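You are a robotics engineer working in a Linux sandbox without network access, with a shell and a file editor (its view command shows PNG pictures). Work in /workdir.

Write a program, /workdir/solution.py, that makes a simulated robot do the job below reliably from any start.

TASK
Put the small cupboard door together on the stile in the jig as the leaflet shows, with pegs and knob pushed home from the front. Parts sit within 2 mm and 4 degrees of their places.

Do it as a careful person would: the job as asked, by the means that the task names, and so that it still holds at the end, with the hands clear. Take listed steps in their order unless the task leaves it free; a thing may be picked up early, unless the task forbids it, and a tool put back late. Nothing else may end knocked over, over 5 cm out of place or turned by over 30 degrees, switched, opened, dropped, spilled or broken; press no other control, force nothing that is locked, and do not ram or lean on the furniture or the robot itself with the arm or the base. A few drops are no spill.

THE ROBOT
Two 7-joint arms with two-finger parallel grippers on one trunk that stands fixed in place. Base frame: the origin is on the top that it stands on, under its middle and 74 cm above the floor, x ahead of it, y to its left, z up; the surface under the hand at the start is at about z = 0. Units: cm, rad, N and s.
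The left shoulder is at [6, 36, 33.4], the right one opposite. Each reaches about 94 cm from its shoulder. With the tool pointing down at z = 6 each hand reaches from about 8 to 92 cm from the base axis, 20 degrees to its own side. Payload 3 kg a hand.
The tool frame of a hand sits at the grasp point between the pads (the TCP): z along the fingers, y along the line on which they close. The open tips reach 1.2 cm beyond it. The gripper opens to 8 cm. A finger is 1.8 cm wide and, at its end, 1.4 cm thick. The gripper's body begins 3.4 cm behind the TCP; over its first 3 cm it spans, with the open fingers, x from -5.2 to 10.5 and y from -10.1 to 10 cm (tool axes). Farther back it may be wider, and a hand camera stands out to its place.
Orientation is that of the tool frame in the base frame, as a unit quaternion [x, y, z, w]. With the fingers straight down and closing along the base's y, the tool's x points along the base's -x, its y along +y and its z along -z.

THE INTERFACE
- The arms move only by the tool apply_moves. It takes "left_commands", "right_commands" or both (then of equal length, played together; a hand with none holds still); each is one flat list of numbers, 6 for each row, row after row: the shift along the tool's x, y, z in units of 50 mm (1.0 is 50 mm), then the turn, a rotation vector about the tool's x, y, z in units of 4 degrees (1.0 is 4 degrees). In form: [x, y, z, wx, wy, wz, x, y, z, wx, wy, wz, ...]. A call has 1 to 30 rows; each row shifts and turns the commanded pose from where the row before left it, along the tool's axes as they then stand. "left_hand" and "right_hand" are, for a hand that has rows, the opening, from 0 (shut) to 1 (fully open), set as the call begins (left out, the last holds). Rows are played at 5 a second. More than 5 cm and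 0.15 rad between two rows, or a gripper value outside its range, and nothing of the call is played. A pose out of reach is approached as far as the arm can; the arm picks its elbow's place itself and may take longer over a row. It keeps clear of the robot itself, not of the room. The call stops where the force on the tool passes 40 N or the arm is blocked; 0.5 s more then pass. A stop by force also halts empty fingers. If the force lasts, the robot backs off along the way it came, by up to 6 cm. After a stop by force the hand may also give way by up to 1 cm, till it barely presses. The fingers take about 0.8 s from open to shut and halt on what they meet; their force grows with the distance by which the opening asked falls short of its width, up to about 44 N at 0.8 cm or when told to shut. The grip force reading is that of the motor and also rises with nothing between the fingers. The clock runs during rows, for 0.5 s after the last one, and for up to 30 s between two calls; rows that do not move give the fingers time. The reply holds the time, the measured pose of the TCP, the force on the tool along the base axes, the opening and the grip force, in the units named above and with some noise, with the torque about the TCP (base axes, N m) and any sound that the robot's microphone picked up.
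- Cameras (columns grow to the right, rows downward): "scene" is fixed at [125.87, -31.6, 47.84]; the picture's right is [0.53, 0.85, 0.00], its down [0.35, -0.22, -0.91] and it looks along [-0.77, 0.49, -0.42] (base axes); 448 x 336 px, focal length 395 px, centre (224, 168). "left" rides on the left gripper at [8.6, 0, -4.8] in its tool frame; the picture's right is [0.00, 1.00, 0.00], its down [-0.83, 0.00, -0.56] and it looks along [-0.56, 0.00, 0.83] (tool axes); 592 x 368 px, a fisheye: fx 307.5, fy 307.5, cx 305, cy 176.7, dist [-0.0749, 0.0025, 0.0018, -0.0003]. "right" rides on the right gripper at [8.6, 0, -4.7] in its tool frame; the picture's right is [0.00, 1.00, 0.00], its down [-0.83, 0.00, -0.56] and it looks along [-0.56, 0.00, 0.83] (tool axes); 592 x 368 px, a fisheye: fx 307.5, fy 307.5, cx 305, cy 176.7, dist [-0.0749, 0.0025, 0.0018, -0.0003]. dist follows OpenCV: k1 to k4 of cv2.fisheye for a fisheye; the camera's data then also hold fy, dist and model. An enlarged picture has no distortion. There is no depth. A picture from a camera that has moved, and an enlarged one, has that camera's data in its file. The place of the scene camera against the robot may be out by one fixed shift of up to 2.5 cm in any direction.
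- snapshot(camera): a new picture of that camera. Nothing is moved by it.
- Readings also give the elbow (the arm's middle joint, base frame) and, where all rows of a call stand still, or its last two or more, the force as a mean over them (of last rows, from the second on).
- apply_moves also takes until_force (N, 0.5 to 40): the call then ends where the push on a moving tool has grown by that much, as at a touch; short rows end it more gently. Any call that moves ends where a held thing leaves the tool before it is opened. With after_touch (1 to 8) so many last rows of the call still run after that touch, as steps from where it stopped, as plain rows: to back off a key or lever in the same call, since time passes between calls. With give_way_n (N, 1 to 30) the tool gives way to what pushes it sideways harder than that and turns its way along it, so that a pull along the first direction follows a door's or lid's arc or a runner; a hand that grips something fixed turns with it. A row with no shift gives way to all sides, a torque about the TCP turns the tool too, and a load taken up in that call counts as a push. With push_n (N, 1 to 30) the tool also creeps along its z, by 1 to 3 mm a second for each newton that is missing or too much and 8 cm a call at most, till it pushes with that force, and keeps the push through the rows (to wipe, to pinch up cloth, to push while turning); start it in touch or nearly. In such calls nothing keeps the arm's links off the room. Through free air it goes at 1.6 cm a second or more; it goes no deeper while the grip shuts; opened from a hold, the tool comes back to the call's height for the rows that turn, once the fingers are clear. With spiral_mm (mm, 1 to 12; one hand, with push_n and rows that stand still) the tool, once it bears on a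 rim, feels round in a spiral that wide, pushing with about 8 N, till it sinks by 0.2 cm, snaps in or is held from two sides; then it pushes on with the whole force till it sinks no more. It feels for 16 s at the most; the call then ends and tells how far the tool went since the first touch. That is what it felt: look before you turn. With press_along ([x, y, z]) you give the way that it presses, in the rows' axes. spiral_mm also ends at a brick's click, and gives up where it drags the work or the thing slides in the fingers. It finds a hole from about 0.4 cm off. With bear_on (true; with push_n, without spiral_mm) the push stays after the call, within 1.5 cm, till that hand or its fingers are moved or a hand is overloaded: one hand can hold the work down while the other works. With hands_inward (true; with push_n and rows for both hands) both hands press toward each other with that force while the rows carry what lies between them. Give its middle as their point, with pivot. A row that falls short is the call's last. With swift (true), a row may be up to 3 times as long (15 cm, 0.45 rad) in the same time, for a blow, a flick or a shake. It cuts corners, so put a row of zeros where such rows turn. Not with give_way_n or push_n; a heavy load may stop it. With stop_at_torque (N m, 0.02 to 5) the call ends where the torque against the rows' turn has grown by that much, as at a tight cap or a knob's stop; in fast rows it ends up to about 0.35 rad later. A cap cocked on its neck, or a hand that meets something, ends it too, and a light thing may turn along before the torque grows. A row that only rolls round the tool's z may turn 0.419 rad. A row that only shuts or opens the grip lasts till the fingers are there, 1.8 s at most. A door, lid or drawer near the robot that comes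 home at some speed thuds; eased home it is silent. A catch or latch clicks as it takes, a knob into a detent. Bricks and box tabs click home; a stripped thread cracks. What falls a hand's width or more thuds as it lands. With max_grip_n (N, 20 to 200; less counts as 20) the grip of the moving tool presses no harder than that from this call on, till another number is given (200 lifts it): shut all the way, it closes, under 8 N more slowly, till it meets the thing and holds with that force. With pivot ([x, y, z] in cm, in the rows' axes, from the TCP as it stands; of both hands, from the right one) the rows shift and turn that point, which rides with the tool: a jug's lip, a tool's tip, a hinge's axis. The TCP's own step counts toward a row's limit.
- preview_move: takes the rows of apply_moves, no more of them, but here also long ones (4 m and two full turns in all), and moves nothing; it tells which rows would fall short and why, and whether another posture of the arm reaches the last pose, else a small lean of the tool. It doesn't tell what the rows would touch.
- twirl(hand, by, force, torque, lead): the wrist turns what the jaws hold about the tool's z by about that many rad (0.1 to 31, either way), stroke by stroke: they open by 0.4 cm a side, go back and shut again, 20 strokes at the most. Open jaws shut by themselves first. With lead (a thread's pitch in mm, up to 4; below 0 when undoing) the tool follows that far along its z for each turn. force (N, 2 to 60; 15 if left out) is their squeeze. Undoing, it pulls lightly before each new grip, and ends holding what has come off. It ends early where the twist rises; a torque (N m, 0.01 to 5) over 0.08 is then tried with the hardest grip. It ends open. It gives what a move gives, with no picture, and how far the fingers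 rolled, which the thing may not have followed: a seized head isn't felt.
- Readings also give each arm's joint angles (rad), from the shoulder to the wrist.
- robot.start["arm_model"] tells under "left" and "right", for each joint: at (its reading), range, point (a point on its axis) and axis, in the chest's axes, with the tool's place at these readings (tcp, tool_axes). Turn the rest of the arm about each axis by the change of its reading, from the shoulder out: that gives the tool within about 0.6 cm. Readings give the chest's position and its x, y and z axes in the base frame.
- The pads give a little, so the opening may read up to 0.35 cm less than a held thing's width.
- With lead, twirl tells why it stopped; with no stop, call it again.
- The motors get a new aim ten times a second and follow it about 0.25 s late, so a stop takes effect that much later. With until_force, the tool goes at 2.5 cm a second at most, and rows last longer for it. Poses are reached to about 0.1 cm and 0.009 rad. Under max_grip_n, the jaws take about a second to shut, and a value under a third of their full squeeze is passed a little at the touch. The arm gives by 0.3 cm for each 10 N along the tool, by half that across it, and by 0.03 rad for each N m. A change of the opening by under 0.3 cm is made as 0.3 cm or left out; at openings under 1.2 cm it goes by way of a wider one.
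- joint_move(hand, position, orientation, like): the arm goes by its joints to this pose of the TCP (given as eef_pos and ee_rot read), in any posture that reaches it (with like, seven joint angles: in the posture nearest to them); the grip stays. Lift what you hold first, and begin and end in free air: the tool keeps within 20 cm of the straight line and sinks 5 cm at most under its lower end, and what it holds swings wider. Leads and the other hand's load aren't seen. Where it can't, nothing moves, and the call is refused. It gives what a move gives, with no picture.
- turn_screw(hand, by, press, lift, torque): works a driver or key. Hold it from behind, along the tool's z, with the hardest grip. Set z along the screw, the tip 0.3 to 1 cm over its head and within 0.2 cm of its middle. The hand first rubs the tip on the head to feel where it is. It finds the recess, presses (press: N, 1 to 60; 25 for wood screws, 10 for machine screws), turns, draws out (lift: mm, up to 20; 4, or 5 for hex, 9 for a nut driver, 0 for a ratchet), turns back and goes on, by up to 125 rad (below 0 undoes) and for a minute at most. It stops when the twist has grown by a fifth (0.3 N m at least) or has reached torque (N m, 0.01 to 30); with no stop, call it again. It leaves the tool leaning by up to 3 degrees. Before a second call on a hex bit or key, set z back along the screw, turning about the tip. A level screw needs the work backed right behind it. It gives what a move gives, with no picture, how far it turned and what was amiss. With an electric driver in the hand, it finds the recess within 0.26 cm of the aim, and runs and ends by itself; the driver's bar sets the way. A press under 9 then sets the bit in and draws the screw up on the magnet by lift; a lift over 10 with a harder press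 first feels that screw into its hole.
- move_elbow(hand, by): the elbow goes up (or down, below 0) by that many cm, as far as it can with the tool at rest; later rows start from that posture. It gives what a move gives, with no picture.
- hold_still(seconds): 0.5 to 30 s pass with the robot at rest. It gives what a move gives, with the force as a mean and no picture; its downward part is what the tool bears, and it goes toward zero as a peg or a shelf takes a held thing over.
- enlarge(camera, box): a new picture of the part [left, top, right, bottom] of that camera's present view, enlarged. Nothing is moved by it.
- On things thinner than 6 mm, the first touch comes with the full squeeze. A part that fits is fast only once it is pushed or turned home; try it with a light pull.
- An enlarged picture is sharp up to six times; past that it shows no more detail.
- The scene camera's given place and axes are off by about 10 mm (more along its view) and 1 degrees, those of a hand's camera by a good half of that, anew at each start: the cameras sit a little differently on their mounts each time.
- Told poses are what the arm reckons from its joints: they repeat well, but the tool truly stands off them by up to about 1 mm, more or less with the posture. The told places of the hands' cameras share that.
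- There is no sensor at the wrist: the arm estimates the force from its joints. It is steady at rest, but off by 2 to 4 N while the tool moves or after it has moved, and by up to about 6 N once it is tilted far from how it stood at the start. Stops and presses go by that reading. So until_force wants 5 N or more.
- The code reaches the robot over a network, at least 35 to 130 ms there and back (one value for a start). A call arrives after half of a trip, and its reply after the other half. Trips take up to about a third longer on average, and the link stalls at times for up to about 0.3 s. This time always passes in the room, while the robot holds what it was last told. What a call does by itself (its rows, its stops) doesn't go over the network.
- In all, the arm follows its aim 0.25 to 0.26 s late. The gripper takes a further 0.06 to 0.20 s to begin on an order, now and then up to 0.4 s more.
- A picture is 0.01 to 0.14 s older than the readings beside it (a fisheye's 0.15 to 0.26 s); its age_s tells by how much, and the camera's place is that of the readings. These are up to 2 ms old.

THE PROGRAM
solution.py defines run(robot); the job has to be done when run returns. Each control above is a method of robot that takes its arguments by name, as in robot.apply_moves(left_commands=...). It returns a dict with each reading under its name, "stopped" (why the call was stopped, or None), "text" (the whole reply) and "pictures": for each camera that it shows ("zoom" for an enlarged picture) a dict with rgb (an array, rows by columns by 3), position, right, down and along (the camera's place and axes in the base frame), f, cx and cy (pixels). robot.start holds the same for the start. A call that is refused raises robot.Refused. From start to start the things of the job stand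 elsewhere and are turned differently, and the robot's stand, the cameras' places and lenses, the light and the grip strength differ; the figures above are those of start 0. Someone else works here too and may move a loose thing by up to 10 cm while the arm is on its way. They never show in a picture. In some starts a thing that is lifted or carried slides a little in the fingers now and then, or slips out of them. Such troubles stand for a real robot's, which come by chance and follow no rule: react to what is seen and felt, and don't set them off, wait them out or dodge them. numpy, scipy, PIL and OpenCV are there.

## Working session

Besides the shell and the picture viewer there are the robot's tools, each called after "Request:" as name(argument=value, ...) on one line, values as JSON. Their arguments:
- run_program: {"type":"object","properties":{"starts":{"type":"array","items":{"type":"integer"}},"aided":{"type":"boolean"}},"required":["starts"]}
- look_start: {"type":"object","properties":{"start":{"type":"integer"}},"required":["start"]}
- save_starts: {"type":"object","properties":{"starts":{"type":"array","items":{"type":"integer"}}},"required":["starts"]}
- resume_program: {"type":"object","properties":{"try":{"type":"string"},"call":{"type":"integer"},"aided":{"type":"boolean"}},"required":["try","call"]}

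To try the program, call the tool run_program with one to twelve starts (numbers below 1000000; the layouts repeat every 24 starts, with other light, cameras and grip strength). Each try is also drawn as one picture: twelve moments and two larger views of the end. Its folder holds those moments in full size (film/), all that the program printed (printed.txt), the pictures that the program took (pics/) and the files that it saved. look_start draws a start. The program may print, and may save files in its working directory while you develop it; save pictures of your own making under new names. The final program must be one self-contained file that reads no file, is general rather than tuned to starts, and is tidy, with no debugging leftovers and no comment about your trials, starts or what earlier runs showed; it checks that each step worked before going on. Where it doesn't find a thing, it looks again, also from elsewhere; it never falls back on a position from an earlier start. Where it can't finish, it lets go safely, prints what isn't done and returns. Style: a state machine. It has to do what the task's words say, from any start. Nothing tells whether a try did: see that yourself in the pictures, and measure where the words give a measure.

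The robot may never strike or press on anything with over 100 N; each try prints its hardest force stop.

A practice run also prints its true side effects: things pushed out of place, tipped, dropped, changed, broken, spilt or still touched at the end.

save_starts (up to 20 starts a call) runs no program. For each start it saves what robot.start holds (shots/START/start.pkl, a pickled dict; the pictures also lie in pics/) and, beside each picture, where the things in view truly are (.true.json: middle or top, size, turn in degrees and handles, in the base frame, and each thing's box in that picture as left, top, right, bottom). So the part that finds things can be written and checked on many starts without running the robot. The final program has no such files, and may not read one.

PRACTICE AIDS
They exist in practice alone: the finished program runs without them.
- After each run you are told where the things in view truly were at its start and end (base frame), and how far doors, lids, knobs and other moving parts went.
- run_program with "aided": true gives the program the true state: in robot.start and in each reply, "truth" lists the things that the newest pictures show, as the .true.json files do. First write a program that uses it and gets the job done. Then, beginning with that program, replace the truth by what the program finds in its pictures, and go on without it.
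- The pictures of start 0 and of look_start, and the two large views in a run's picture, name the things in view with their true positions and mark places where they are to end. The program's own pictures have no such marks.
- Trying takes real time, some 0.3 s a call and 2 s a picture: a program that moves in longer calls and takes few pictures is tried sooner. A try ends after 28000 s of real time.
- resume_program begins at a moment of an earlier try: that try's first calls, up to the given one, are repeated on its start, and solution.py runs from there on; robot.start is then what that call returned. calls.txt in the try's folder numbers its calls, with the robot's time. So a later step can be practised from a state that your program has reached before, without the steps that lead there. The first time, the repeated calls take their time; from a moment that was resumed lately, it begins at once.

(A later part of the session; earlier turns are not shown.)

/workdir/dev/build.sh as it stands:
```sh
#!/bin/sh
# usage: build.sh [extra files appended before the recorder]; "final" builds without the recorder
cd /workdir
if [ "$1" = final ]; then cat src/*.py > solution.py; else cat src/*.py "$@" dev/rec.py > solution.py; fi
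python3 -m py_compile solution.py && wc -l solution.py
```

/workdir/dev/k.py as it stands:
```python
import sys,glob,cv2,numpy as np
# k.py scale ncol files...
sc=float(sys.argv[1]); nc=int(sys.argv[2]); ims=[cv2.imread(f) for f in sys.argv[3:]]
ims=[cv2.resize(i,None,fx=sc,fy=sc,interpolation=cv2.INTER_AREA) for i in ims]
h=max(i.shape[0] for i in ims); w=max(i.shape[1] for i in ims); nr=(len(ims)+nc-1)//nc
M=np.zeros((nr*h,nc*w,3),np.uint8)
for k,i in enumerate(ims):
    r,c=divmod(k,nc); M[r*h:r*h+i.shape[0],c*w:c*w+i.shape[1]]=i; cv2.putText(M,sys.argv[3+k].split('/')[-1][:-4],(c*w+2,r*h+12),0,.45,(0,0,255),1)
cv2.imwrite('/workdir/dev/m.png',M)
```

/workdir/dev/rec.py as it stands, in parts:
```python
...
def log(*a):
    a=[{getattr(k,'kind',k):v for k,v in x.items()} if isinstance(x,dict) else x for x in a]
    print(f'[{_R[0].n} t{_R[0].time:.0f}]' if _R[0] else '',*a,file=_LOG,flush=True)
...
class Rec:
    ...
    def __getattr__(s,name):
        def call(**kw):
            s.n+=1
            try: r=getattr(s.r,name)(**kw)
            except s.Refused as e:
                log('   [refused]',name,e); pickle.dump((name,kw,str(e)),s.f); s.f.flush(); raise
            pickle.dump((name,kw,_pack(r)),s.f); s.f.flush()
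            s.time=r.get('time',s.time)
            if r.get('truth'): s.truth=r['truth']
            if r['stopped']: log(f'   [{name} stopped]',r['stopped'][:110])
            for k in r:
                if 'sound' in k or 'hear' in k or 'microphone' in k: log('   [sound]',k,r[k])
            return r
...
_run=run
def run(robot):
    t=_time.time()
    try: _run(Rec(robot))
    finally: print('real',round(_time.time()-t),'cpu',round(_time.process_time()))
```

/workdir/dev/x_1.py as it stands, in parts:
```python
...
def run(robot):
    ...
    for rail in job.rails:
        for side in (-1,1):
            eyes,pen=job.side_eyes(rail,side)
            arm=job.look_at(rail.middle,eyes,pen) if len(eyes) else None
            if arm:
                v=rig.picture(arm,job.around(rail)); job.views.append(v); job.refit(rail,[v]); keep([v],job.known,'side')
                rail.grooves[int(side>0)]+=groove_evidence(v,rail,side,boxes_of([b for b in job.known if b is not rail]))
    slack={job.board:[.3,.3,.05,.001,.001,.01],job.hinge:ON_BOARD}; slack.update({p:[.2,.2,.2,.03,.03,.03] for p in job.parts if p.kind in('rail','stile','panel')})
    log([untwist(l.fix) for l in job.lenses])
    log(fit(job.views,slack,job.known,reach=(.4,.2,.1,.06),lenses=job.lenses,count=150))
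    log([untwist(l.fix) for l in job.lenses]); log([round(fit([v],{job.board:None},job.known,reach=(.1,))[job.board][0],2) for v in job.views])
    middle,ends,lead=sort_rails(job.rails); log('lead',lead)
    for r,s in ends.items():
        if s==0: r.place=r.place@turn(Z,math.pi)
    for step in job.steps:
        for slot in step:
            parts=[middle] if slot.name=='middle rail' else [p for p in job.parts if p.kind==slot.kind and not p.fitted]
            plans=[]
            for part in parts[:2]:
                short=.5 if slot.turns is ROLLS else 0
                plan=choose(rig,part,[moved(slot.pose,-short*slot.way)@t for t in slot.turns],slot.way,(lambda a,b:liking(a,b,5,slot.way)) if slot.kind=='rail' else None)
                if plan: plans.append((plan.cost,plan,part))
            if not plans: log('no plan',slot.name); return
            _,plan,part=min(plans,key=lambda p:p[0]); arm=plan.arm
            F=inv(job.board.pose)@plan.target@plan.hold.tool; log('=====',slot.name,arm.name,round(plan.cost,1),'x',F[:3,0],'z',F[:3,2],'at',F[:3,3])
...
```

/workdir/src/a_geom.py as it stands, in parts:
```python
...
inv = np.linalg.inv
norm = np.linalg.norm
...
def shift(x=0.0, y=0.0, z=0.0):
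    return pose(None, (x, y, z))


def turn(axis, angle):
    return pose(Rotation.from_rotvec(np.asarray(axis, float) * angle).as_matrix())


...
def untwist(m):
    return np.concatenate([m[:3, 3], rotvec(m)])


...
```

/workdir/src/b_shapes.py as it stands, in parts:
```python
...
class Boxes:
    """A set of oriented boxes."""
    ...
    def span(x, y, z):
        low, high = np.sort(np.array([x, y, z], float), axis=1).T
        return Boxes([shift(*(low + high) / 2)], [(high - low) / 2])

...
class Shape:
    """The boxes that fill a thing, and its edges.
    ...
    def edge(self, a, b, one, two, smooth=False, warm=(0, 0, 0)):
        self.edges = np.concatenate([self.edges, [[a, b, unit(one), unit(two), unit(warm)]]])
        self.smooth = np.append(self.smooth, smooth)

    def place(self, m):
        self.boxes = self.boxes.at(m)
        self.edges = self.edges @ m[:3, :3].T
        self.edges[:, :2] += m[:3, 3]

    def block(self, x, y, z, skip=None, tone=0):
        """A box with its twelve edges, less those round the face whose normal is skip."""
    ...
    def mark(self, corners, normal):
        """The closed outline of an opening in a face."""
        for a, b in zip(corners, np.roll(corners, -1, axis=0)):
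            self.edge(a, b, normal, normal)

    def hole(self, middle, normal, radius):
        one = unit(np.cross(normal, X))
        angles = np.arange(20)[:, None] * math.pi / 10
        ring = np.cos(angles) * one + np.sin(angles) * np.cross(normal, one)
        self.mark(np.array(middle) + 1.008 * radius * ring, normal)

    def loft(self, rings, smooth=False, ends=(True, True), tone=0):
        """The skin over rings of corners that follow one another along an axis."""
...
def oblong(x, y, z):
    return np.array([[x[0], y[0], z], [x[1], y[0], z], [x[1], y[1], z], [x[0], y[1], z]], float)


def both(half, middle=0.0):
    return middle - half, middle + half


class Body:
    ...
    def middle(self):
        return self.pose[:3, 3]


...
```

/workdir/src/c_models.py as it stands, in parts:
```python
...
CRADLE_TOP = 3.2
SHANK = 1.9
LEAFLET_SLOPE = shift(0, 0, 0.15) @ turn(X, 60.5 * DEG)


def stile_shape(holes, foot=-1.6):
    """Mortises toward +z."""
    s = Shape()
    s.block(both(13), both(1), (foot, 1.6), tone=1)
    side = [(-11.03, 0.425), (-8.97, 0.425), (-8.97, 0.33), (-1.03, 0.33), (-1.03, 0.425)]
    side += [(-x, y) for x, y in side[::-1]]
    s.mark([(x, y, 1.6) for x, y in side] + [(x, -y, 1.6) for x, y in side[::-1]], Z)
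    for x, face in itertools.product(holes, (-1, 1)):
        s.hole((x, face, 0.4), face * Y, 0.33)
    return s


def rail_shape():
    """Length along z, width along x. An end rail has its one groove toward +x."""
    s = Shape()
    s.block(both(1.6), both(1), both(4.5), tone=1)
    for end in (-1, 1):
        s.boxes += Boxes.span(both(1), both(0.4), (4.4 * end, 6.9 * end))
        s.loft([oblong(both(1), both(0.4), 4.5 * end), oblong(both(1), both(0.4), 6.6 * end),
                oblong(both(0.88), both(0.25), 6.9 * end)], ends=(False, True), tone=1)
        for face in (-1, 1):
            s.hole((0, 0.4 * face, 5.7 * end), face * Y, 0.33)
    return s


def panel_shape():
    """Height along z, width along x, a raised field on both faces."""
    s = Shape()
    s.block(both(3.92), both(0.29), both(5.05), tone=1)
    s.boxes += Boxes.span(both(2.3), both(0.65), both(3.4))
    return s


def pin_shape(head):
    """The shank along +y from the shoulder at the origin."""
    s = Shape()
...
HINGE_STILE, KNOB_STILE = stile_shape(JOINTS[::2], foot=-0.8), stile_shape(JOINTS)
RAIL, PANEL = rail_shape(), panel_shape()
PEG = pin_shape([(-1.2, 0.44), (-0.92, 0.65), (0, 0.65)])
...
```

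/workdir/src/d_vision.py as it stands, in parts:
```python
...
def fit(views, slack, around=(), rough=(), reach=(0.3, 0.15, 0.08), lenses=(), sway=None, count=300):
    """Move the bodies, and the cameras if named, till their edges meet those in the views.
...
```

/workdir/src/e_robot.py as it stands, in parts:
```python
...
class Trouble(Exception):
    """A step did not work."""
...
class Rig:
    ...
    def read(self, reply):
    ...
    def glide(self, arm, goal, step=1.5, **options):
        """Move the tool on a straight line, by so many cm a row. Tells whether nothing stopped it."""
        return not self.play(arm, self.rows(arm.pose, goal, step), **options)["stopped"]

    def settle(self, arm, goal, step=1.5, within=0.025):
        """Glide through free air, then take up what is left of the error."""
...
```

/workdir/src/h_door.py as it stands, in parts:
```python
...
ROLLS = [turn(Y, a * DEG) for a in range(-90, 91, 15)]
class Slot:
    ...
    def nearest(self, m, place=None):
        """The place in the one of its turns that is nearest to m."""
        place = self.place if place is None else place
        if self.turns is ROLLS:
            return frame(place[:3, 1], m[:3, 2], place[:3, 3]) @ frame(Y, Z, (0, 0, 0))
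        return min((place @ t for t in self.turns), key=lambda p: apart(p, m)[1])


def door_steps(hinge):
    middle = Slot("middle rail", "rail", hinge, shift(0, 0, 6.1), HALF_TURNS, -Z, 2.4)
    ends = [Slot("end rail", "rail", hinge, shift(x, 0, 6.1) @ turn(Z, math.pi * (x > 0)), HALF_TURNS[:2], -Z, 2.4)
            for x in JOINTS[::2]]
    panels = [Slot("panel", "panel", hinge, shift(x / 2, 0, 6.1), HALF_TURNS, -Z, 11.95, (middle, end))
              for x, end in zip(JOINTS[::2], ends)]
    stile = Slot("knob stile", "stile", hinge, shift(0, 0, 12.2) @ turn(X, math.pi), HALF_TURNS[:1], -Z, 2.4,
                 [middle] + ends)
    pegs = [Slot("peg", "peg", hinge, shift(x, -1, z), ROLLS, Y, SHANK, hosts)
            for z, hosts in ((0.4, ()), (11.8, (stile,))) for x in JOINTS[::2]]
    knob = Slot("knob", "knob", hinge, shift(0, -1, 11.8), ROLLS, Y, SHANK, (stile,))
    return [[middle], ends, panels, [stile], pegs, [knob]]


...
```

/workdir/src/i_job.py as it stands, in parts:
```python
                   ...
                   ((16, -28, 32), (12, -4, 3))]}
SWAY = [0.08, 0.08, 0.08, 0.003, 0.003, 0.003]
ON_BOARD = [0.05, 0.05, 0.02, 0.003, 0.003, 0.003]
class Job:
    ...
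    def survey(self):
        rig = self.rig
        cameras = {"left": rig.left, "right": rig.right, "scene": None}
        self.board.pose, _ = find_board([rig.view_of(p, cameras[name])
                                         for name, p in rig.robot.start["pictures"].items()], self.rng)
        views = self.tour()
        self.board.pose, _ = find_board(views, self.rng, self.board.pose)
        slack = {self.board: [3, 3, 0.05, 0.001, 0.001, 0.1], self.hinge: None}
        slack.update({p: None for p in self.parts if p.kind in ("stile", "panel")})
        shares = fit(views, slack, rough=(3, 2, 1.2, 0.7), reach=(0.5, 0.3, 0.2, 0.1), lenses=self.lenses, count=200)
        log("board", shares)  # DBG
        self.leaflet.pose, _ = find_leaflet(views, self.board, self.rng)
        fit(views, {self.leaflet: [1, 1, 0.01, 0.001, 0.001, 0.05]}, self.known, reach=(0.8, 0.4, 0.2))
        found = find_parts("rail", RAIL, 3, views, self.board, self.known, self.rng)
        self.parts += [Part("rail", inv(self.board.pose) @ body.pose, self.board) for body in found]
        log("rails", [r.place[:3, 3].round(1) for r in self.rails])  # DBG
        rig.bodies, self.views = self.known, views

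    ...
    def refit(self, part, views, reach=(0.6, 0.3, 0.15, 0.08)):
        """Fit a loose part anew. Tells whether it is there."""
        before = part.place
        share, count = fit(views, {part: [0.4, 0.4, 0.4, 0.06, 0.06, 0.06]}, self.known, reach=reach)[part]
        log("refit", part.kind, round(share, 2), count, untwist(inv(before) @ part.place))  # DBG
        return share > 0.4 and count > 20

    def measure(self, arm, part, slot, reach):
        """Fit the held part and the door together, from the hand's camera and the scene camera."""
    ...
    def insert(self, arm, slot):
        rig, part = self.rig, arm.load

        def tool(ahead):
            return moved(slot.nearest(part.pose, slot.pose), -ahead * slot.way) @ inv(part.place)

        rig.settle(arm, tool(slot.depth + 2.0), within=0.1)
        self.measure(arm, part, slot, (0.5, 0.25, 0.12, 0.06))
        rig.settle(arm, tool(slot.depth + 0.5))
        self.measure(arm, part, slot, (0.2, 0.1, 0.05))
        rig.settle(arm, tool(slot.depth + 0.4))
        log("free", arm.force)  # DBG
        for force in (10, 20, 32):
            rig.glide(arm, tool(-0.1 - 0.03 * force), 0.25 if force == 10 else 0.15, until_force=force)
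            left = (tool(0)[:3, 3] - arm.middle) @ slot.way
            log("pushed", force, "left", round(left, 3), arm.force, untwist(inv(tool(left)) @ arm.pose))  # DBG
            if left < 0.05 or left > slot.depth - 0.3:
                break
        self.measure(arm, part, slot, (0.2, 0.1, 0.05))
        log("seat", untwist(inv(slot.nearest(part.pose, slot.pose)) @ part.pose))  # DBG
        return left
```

```bash
cd /workdir; python3 - <<'E'
s=open('src/c_models.py').read()
a=s.index("def stile_shape"); b=s.index("def panel_shape")
s=s[:a]+'''def stile_shape(holes, foot=-1.6):
    """Mortises and groove toward +z."""
    s = Shape()
    s.block(both(13), both(1), (foot, 1.6), tone=1)
    s.boxes = (Boxes.span(both(13), both(1), (foot, 1.0)) + Boxes.span(both(13), (-1, -0.42), (foot, 1.6))
               + Boxes.span(both(13), (0.42, 1), (foot, 1.6)))
    side = [(-11.04, 0.42), (-8.96, 0.42), (-8.96, GROOVE), (-1.04, GROOVE), (-1.04, 0.42)]
    side += [(-x, y) for x, y in side[::-1]]
    s.mark([(x, y, 1.6) for x, y in side] + [(x, -y, 1.6) for x, y in side[::-1]], Z)
    for face in (-1, 1):
        for x in (-11.04, -8.96, -1.04, 1.04, 8.96, 11.04):
            s.edge((x, face * GROOVE, 1.6), (x, face * GROOVE, 1.0), -face * Y, -face * Y)
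        for x in holes:
            s.hole((x, face, HOLE), face * Y, 0.33)
    return s


def rail_shape(grooves=()):
    """Length along z, width along x, with grooves on the named sides."""
    s = Shape()
    s.block(both(1.6), both(1), both(4.5), tone=1)
    for end in (-1, 1):
        s.boxes += Boxes.span(both(1), both(0.4), (4.4 * end, 6.8 * end))
        s.loft([oblong(both(1), both(0.4), 4.5 * end), oblong(both(1), both(0.4), 6.75 * end),
                oblong(both(0.85), both(0.25), 6.9 * end)], ends=(False, True), tone=1)
        for face in (-1, 1):
            s.hole((0, 0.4 * face, (6.1 - HOLE) * end), face * Y, 0.335)
    for side, y in itertools.product(grooves, both(GROOVE)):
        s.edge((1.6 * side, y, -4.5), (1.6 * side, y, 4.5), side * X, side * X)
        for end in (-1, 1):
            s.edge((1.6 * side, y, 4.5 * end), (side, y, 4.5 * end), end * Z, end * Z)
    return s


'''+s[b:]
s=s.replace("SHANK = 1.9\n","SHANK = 1.9                                  # length of a peg's or the knob's shank\nGROOVE = 0.32                                # half the width of a groove\nHOLE = 0.3                                   # from a stile's middle to its holes\n")
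s=s.replace("RAIL, PANEL = rail_shape(), panel_shape()","RAIL, END_RAIL, MIDDLE_RAIL, PANEL = rail_shape(), rail_shape([1]), rail_shape([-1, 1]), panel_shape()")
open('src/c_models.py','w').write(s)
s=open('src/h_door.py').read()
s=s.replace("((0.4, ()), (11.8, (stile,)))","((HOLE, ()), (12.2 - HOLE, (stile,)))").replace("shift(0, -1, 11.8)","shift(0, -1, 12.2 - HOLE)")
open('src/h_door.py','w').write(s)
s=open('src/i_job.py').read()
s=s.replace('''        shares = fit(views, slack, rough=(3, 2, 1.2, 0.7), reach=(0.5, 0.3, 0.2, 0.1), lenses=self.lenses, count=200)
''','''        fit(views, slack, rough=(3, 2, 1.2), reach=(), lenses=self.lenses, count=200)
        fit(views, slack, rough=(1.5, 1, 0.6), reach=(0.8, 0.5, 0.3, 0.2), lenses=self.lenses, sway=FREE, count=200)
        slack.update({b: ON_BOARD for b in slack if b is not self.board})
        shares = fit(views, slack, reach=(0.15, 0.1), lenses=self.lenses, sway=STEADY, count=200)
        log([untwist(l.fix) for l in self.lenses], [round(norm(v.sway[:3, 3]), 2) for v in views])  # DBG
''')
s=s.replace("SWAY = [","FREE = [1, 1, 1, 0.03, 0.03, 0.03]\nSTEADY = [0.04, 0.04, 0.04, 0.001, 0.001, 0.001]\nSWAY = [")
s=s.replace('''        share, count = fit(views, {part: [0.4, 0.4, 0.4, 0.06, 0.06, 0.06]}, self.known, reach=reach)[part]
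''','''        share, count = fit(views, {part: [0.4, 0.4, 0.4, 0.06, 0.06, 0.06]}, self.known, reach=reach, sway=STEADY)[part]
''')
a=s.index("        rig.settle(arm, tool(slot.depth + 0.5))")
s=s[:a]+'''        for attempt in range(3):
            rig.settle(arm, tool(slot.depth + 0.5))
            self.measure(arm, part, slot, (0.2, 0.1, 0.05))
            rig.settle(arm, tool(slot.depth + 0.4))
            for force in (10, 20, 32):
                rig.glide(arm, tool(-0.1 - 0.03 * force), 0.4 if force == 10 else 0.15, until_force=force)
                left = (tool(0)[:3, 3] - arm.middle) @ slot.way
                log("pushed", force, "left", round(left, 3), arm.force, untwist(inv(tool(left)) @ arm.pose))  # DBG
                if left < 0.05 or left > slot.depth - 0.3 or slot.kind == "panel" and left > 0.3:
                    break
            self.measure(arm, part, slot, (0.2, 0.1, 0.05))
            log("seat", untwist(inv(slot.nearest(part.pose, slot.pose)) @ part.pose))  # DBG
            if left < (1.2 if slot.turns is ROLLS else 0.3):
                return left
        raise Trouble("stuck")
'''
open('src/i_job.py','w').write(s)
s=open('dev/x_1.py').read()
s=s.replace("lenses=job.lenses,count=150))","lenses=job.lenses,count=150,sway=STEADY))").replace("        if s==0: r.place=r.place@turn(Z,math.pi)\n","        if s==0: r.place=r.place@turn(Z,math.pi)\n        r.shape=END_RAIL\n    middle.shape=MIDDLE_RAIL\n")
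s=s.replace("    log([untwist(l.fix) for l in job.lenses])\n    log(fit","    log(fit").replace("            if arm:\n","            if not arm: log('no view',len(eyes))\n            if arm:\n")
open('dev/x_1.py','w').write(s)
s=open('dev/rec.py').read()
s=s.replace("    a=[{getattr(k,'kind',k):v for k,v in x.items()} if isinstance(x,dict) else x for x in a]","    a=[' '.join(f'{getattr(k,\"kind\",k)[:5]}:{v[0]:.2f}/{v[1]}' for k,v in x.items()) if isinstance(x,dict) else ' '.join(map(str,x)) if isinstance(x,list) else x for x in a]")
s=s.replace("r['stopped'][:110]","r['stopped'][:85]").replace("if r['stopped']: log","if r['stopped'] and 'as was asked' not in r['stopped']: log")
s=s.replace("    try: _run(Rec(robot))\n","    try: _run(Rec(robot))\n    except Trouble as e: log('TROUBLE',e); print('TROUBLE',e)\n")
open('dev/rec.py','w').write(s)
E
dev/build.sh dev/x_1.py
```

```text
1792 solution.py
```

Request:
run_program(starts=[19,23], aided=true)

```text
start 19: the program ran to its end; ended at 212 s after 156 calls; force stops 0; side effects: door rail end is still touched; picture: runs/014_start19/film.png
truly, at the start (base frame, cm): knob stile middle [54.8, 8.1, 3.0], turned 135.0 degrees; end rail middle [63.8, -12.0, 2.4], turned -52.0 degrees; middle rail middle [76.9, -14.6, 2.4], turned -16.0 degrees; end rail middle [62.1, -26.8, 2.4], turned 149.0 degrees; cherry door panel middle [26.5, 15.2, 6.5], turned 135.0 degrees; cherry door panel middle [21.2, 9.9, 6.5], turned 135.0 degrees; walnut peg middle [41.8, 21.3, 3.2], turned 135.0 degrees; walnut peg middle [38.6, 24.5, 3.2], turned 135.0 degrees; walnut peg middle [35.5, 27.7, 3.2], turned 135.0 degrees; walnut peg middle [32.3, 30.9, 3.2], turned 135.0 degrees; walnut door knob middle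 [32.7, 21.4, 3.2], turned 135.0 degrees; hinge stile middle [43.5, -3.2, 6.0], turned 135.0 degrees; door board middle [47.0, 0.4, 3.6], turned 135.0 degrees
truly, at the end (base frame, cm): knob stile middle [54.8, 8.1, 3.0], turned 135.0 degrees; end rail middle [50.1, -10.9, 14.5], turned 136.0 degrees; middle rail middle [43.5, -3.3, 12.1], turned -45.0 degrees; end rail middle [62.1, -26.8, 2.4], turned 149.0 degrees; cherry door panel middle [26.5, 15.2, 6.5], turned 135.0 degrees; cherry door panel middle [21.2, 9.9, 6.5], turned 135.0 degrees; walnut peg middle [41.8, 21.3, 3.2], turned 135.0 degrees; walnut peg middle [38.6, 24.5, 3.2], turned 135.0 degrees; walnut peg middle [35.5, 27.7, 3.2], turned 135.0 degrees; walnut peg middle [32.3, 30.9, 3.2], turned 135.0 degrees; walnut door knob middle [32.7, 21.4, 3.2], turned 135.0 degrees; hinge stile middle [43.5, -3.2, 6.0], turned 135.0 degrees; door board middle [47.0, 0.4, 3.6], turned 135.0 degrees; cupboard door leaflet middle [24.3, -23.4, 13.3], turned 131.0 degrees
TROUBLE stuck
real 350 cpu 28

start 23: the program ran to its end; ended at 246 s after 181 calls; force stops 0; side effects: door rail end is still touched; picture: runs/014_start23/film.png
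truly, at the start (base frame, cm): knob stile middle [54.8, 15.2, 3.0], turned 135.0 degrees; end rail middle [71.4, 1.6, 2.4], turned -118.0 degrees; middle rail middle [64.9, -16.4, 2.4], turned -147.0 degrees; end rail middle [57.3, -2.6, 2.4], turned -14.0 degrees; cherry door panel middle [26.5, 22.3, 6.5], turned 135.0 degrees; cherry door panel middle [21.2, 17.0, 6.5], turned 135.0 degrees; walnut peg middle [41.8, 28.4, 3.2], turned 135.0 degrees; walnut peg middle [38.7, 31.6, 3.2], turned 135.0 degrees; walnut peg middle [35.5, 34.7, 3.2], turned 135.0 degrees; walnut peg middle [32.3, 37.9, 3.2], turned 135.0 degrees; walnut door knob middle [32.7, 28.5, 3.2], turned 135.0 degrees; hinge stile middle [43.5, 3.9, 6.0], turned 135.0 degrees; door board middle [47.0, 7.4, 3.6], turned 135.0 degrees
truly, at the end (base frame, cm): knob stile middle [54.8, 15.2, 3.0], turned 135.0 degrees; end rail middle [36.1, 10.5, 14.5], turned -52.0 degrees; middle rail middle [43.5, 3.8, 12.1], turned 135.0 degrees; end rail middle [50.6, -3.2, 12.1], turned 135.0 degrees; cherry door panel middle [26.5, 22.3, 6.5], turned 135.0 degrees; cherry door panel middle [21.2, 17.0, 6.5], turned 135.0 degrees; walnut peg middle [41.8, 28.4, 3.2], turned 135.0 degrees; walnut peg middle [38.6, 31.6, 3.2], turned 135.0 degrees; walnut peg middle [35.5, 34.8, 3.2], turned 135.0 degrees; walnut peg middle [32.3, 38.0, 3.2], turned 135.0 degrees; walnut door knob middle [32.7, 28.5, 3.2], turned 135.0 degrees; hinge stile middle [43.5, 3.9, 6.0], turned 135.0 degrees; door board middle [47.0, 7.4, 3.6], turned 135.0 degrees; cupboard door leaflet middle [24.6, -20.0, 13.3], turned 130.0 degrees
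TROUBLE stuck
real 439 cpu 32
```

```bash
cd /workdir; grep -A60 lead runs/014_start19/log.txt | cut -c1-200; echo; head -3 runs/014_start23/log.txt | cut -c1-300;  grep -B3 -A60 lead runs/014_start23/log.txt | cut -c1-200
```

```text
[59 t103] lead 2.0
[59 t103] ===== middle rail right 1.8 x [ 0.    -0.501 -0.866] z [ 0.001  0.866 -0.501] at [-0.012  4.297 14.127]
[64 t117] refit rail 0.93 600 [-0.037  0.034  0.071 -0.001 -0.001 -0.003]
[71 t126] shut 3.16 3.2 [ 1.2  1.2 -0.2]
[78 t138] measure rail:0.93/571 board:0.94/247 hinge:0.96/600 hand [ 0.007 -0.004  0.043 -0.005 -0.    -0.007] board [ 0.012 -0.009 -0.068  0.     0.001  0.001]
[84 t142] measure rail:0.94/596 board:0.95/220 hinge:0.93/600 hand [ 0.003 -0.009  0.009 -0.003  0.001 -0.   ] board [ 0.001  0.005  0.008 -0.001 -0.001  0.   ]
[89 t148] pushed 10 left 0.057 [-1.  -1.   2.1] [ 0.028  0.061 -0.048  0.002  0.001 -0.003]
[90 t149] pushed 20 left 0.017 [-1.4 -3.  20.6] [ 0.049  0.018 -0.085 -0.    -0.004  0.002]
[92 t149] measure rail:0.93/472 board:0.97/157 hinge:0.95/584 hand [-0.011 -0.002  0.035 -0.    -0.003 -0.   ] board [-0.018  0.058 -0.017  0.001 -0.    -0.   ]
[92 t149] seat [ 0.006  0.042  0.048 -0.006 -0.001  0.   ]
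[96 t153] refit rail 0.91 600 [-0.043 -0.209 -0.016  0.008  0.001 -0.   ]
[96 t153] off [-0.028 -0.17   0.031  0.004 -0.001  0.002]
[96 t153] ===== end rail left 1.6 x [-0.    -0.253 -0.967] z [ 0.002  0.967 -0.253] at [-10.044   4.233  14.133]
[104 t167] refit rail 0.93 600 [ 0.008 -0.135  0.049  0.001  0.002 -0.008]
[110 t175] shut 3.14 3.2 [ 0.2 -1.2 -0.4]
[117 t185] measure rail:0.86/126 board:0.90/167 hinge:0.95/600 hand [ 0.055  0.021  0.022  0.013 -0.015  0.002] board [ 0.059 -0.014  0.005  0.001  0.001 -0.   ]
[123 t189] measure rail:0.82/39 board:0.91/137 hinge:0.91/600 hand [ 0.053  0.01   0.068 -0.007 -0.005 -0.003] board [ 0.053 -0.041  0.107 -0.001 -0.003 -0.002]
[128 t194] pushed 10 left 2.202 [0.4 0.1 4.1] [ 0.007  0.035 -0.024  0.002 -0.003 -0.003]
[130 t194] measure rail:1.00/8 board:0.94/141 hinge:0.85/600 hand [ 0.027  0.022 -0.186  0.003 -0.023 -0.006] board [-0.007 -0.059  0.006 -0.001  0.001  0.   ]
[130 t194] seat [-0.073 -0.18   2.261  0.033 -0.009 -0.001]
[136 t198] measure rail:0.58/33 board:0.94/142 hinge:0.92/600 hand [ 0.029  0.02  -0.255  0.008 -0.023  0.002] board [-0.01   0.02   0.052  0.001  0.001  0.001]
[141 t203] pushed 10 left 2.312 [ 1.6 -0.4  3. ] [ 0.004 -0.002 -0.011  0.002 -0.004 -0.002]
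[143 t203] measure rail:0.00/0 board:0.86/150 hinge:0.63/600 hand [-0.001  0.003  0.016  0.006  0.005 -0.003] board [-0.041 -0.001  0.059 -0.001 -0.006 -0.004]
[143 t203] seat [ 0.177 -0.073  2.347  0.002  0.004 -0.002]
[149 t206] measure rail:0.53/34 board:0.86/160 hinge:0.63/600 hand [ 0.013  0.015  0.052  0.01  -0.003  0.001] board [-0.011  0.054 -0.069 -0.     0.002  0.   ]
[154 t212] pushed 10 left 2.339 [0.9 0.1 3.2] [ 0.032  0.025 -0.093 -0.003 -0.004 -0.003]
[156 t212] measure rail:0.00/0 board:0.90/136 hinge:0.90/600 hand [-0.012  0.022 -0.143  0.01  -0.003 -0.002] board [ 0.086 -0.106 -0.038 -0.     0.003  0.002]
[156 t212] seat [-0.208 -0.131  2.383  0.01  -0.013 -0.006]
[156 t212] TROUBLE stuck

[30 t48] [-0.03   0.265  0.274 -0.001  0.002  0.007] [-0.4   -0.288 -0.652  0.01   0.01   0.002] [ 0.951  1.79   1.186 -0.001  0.003  0.018] 0.06 0.06 0.04 0.08 0.04 0.07 0.08 0.05 0.0 0.0
[30 t48] board board:0.87/1969 hinge:0.92/1824 stile:0.96/1639 panel:0.84/301 panel:0.87/290
[30 t48] rails [-14.4  -0.2   2.4] [-21.4 -13.2   2.4] [-29.5   4.2   2.4]
[54 t103] board:0.89/2048 hinge:0.91/1778 stile:0.95/1482 panel:0.84/371 panel:0.84/367 rail:0.88/1858 rail:0.88/1645 rail:0.88/1751
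[54 t103] [-0.003  0.274  0.31  -0.     0.001  0.008] [-0.319 -0.239 -0.584  0.01   0.008  0.003] [ 0.901  1.788  1.181 -0.002  0.004  0.018]
[54 t103] 0.95 0.92 0.84 0.98 0.95 0.81 0.89 0.91 0.84 0.82 0.86 0.86 0.84 0.95 0.96 0.92
[54 t103] lead 2.0
[54 t103] ===== middle rail right 1.8 x [ 0.    -0.708 -0.706] z [ 0.     0.706 -0.708] at [-0.015  4.302 14.127]
[59 t116] refit rail 0.95 600 [ 0.076  0.026  0.037  0.    -0.001  0.007]
[63 t122] shut 3.16 3.2 [0.  1.3 0.5]
[70 t133] measure rail:0.95/575 board:0.97/248 hinge:0.97/600 hand [-0.019  0.003 -0.043 -0.003  0.005 -0.005] board [-0.035 -0.134 -0.026 -0.     0.001  0.   ]
[76 t137] measure rail:0.95/600 board:0.93/207 hinge:0.96/600 hand [ 0.001  0.003 -0.028 -0.001  0.    -0.001] board [-0.009  0.019  0.012 -0.001 -0.     0.   ]
[81 t144] pushed 10 left 0.061 [-1.2  1.   1.2] [ 0.029  0.024 -0.029  0.006  0.002  0.002]
[82 t146] pushed 20 left 0.041 [-2.9 -0.1 17.8] [ 0.064  0.017 -0.064 -0.003 -0.003 -0.001]
[84 t146] measure rail:0.93/471 board:0.92/182 hinge:0.96/600 hand [ 0.004 -0.004  0.026 -0.    -0.009 -0.003] board [-0.073  0.007 -0.017  0.001  0.     0.   ]
[84 t146] seat [-0.064  0.018  0.047 -0.008  0.001  0.006]
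[88 t149] refit rail 0.92 600 [ 0.002 -0.158 -0.026  0.011 -0.001 -0.001]
[88 t149] off [-0.042 -0.129  0.02   0.005  0.001  0.004]
[88 t149] ===== end rail left 1.9 x [-0.001 -0.495 -0.869] z [ 0.     0.869 -0.495] at [-10.031   4.229  14.124]
[95 t162] refit rail 0.9 600 [-0.264 -0.125 -0.184  0.003  0.003 -0.007]
[99 t168] shut 3.14 3.2 [-0.6  1.   2.8]
[106 t179] measure rail:0.92/215 board:0.94/217 hinge:0.95/594 hand [-0.146 -0.008  0.119 -0.008  0.018 -0.008] board [ 0.08   0.109 -0.014  0.    -0.001 -0.001]
[112 t183] measure rail:0.89/187 board:0.88/155 hinge:0.91/600 hand [-0.017  0.002  0.04  -0.002 -0.    -0.001] board [ 0.056  0.054 -0.005 -0.    -0.     0.   ]
[117 t190] pushed 10 left 0.06 [-1.1 -0.9 -1.4] [ 0.012  0.002 -0.022 -0.001 -0.    -0.002]
[118 t192] pushed 20 left 0.04 [-2.9  0.5 15.9] [ 0.033  0.03  -0.059  0.006 -0.003  0.003]
[120 t192] measure rail:0.81/120 board:0.91/134 hinge:0.93/593 hand [ 0.017 -0.009  0.037  0.    -0.004 -0.003] board [ 0.011  0.053 -0.002  0.001 -0.     0.   ]
[120 t192] seat [-0.019 -0.04   0.011  0.006 -0.003 -0.007]
[124 t196] refit rail 0.88 600 [ 0.016  0.139 -0.001 -0.013  0.001  0.014]
[124 t196] off [-0.009  0.135  0.02  -0.007 -0.002  0.006]
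[124 t196] ===== end rail left 1.2 x [ 0.    -0.25  -0.968] z [-0.001  0.968 -0.25 ] at [ 9.947  4.202 14.132]
[130 t203] refit rail 0.92 600 [ 0.057 -0.142  0.029  0.    -0.001 -0.006]
[135 t210] shut 3.14 3.2 [-0.1  1.2  0.4]
[142 t217] measure rail:0.89/310 board:0.83/185 hinge:0.94/599 hand [-0.131 -0.043 -0.133 -0.017 -0.033 -0.006] board [-0.107 -0.062  0.039 -0.002  0.001  0.003]
[148 t222] measure rail:0.93/305 board:0.86/189 hinge:0.92/600 hand [ 0.127 -0.033 -0.192 -0.02  -0.044  0.005] board [-0.048 -0.04   0.016 -0.001 -0.    -0.   ]
[153 t227] pushed 10 left 2.647 [ 0.  -0.6 -0.7] [ 0.02   0.015 -0.058  0.    -0.001  0.004]
[155 t227] measure rail:0.92/309 board:0.85/192 hinge:0.89/600 hand [ 0.019 -0.005 -0.001 -0.032  0.001 -0.003] board [ 0.092 -0.009  0.014  0.    -0.    -0.001]
[155 t227] seat [ 0.135 -0.064 -2.616 -0.     0.012 -0.03 ]
[161 t231] measure rail:0.91/313 board:0.84/197 hinge:0.91/600 hand [ 0.124 -0.028 -0.046 -0.022 -0.05  -0.006] board [-0.047  0.036 -0.021  0.001  0.     0.001]
[166 t236] pushed 10 left 2.561 [ 0.3 -0.7 -0.6] [ 0.009 -0.021 -0.02  -0.005 -0.004 -0.003]
[168 t236] measure rail:0.93/300 board:0.84/194 hinge:0.92/600 hand [ 0.046 -0.013  0.027 -0.021 -0.008 -0.013] board [ 0.036 -0.032 -0.007  0.     0.    -0.   ]
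[168 t236] seat [-0.013  0.032 -2.519 -0.012 -0.007 -0.03 ]
[174 t240] measure rail:0.92/300 board:0.84/195 hinge:0.91/600 hand [-0.006 -0.007 -0.006 -0.015  0.003 -0.006] board [ 0.011 -0.004  0.017 -0.    -0.    -0.   ]
[179 t246] pushed 10 left 2.52 [-1.4  0.  -0.6] [-0.014  0.047  0.031 -0.003 -0.002  0.   ]
[181 t246] measure rail:0.92/300 board:0.84/190 hinge:0.89/600 hand [ 0.008 -0.001  0.008 -0.013 -0.001 -0.007] board [ 0.001  0.001 -0.015 -0.     0.     0.   ]
[181 t246] seat [ 0.039  0.04  -2.524 -0.003 -0.001 -0.017]
[181 t246] TROUBLE stuck
```

```bash
cd /workdir; python3 dev/k.py 0.52 2 runs/014_start19/k/0117_measure.jpg runs/014_start19/k/0130_measure.jpg runs/014_start23/k/0112_measure.jpg runs/014_start23/k/0142_measure.jpg runs/014_start23/k/0155_measure.jpg runs/014_start23/k/0124_done.jpg
```

```text
(no output)
```

View /workdir/dev/m.png

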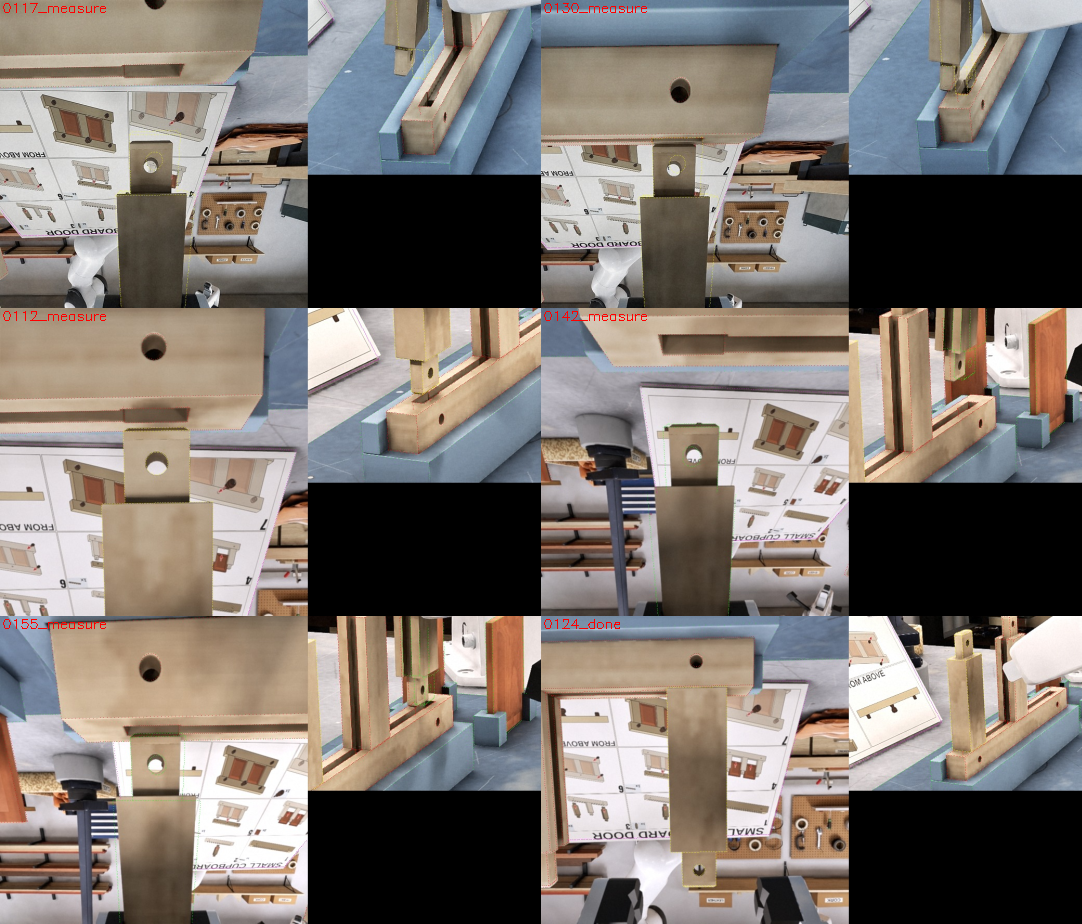

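```bash
cd /workdir; python3 - <<'E'
import cv2,numpy as np
out=[]
for f,a,b in (('runs/014_start19/k/0117_measure.jpg',(180,240,420,592),(692,0,872,240)),('runs/014_start23/k/0142_measure.jpg',(180,200,420,592),(740,0,920,240))):
    im=cv2.imread(f)
    for x0,y0,x1,y1 in(a,b):
        c=im[y0:y1,x0:x1]; s=560/c.shape[0]; c=cv2.resize(c,None,fx=s,fy=s,interpolation=cv2.INTER_CUBIC); out.append(np.pad(c[:560],((0,560-min(560,c.shape[0])),(0,430-c.shape[1]),(0,0))))
cv2.imwrite('dev/m.png',np.vstack([np.hstack(out[:2]),np.hstack(out[2:])]))
E
```

```text
(no output)
```

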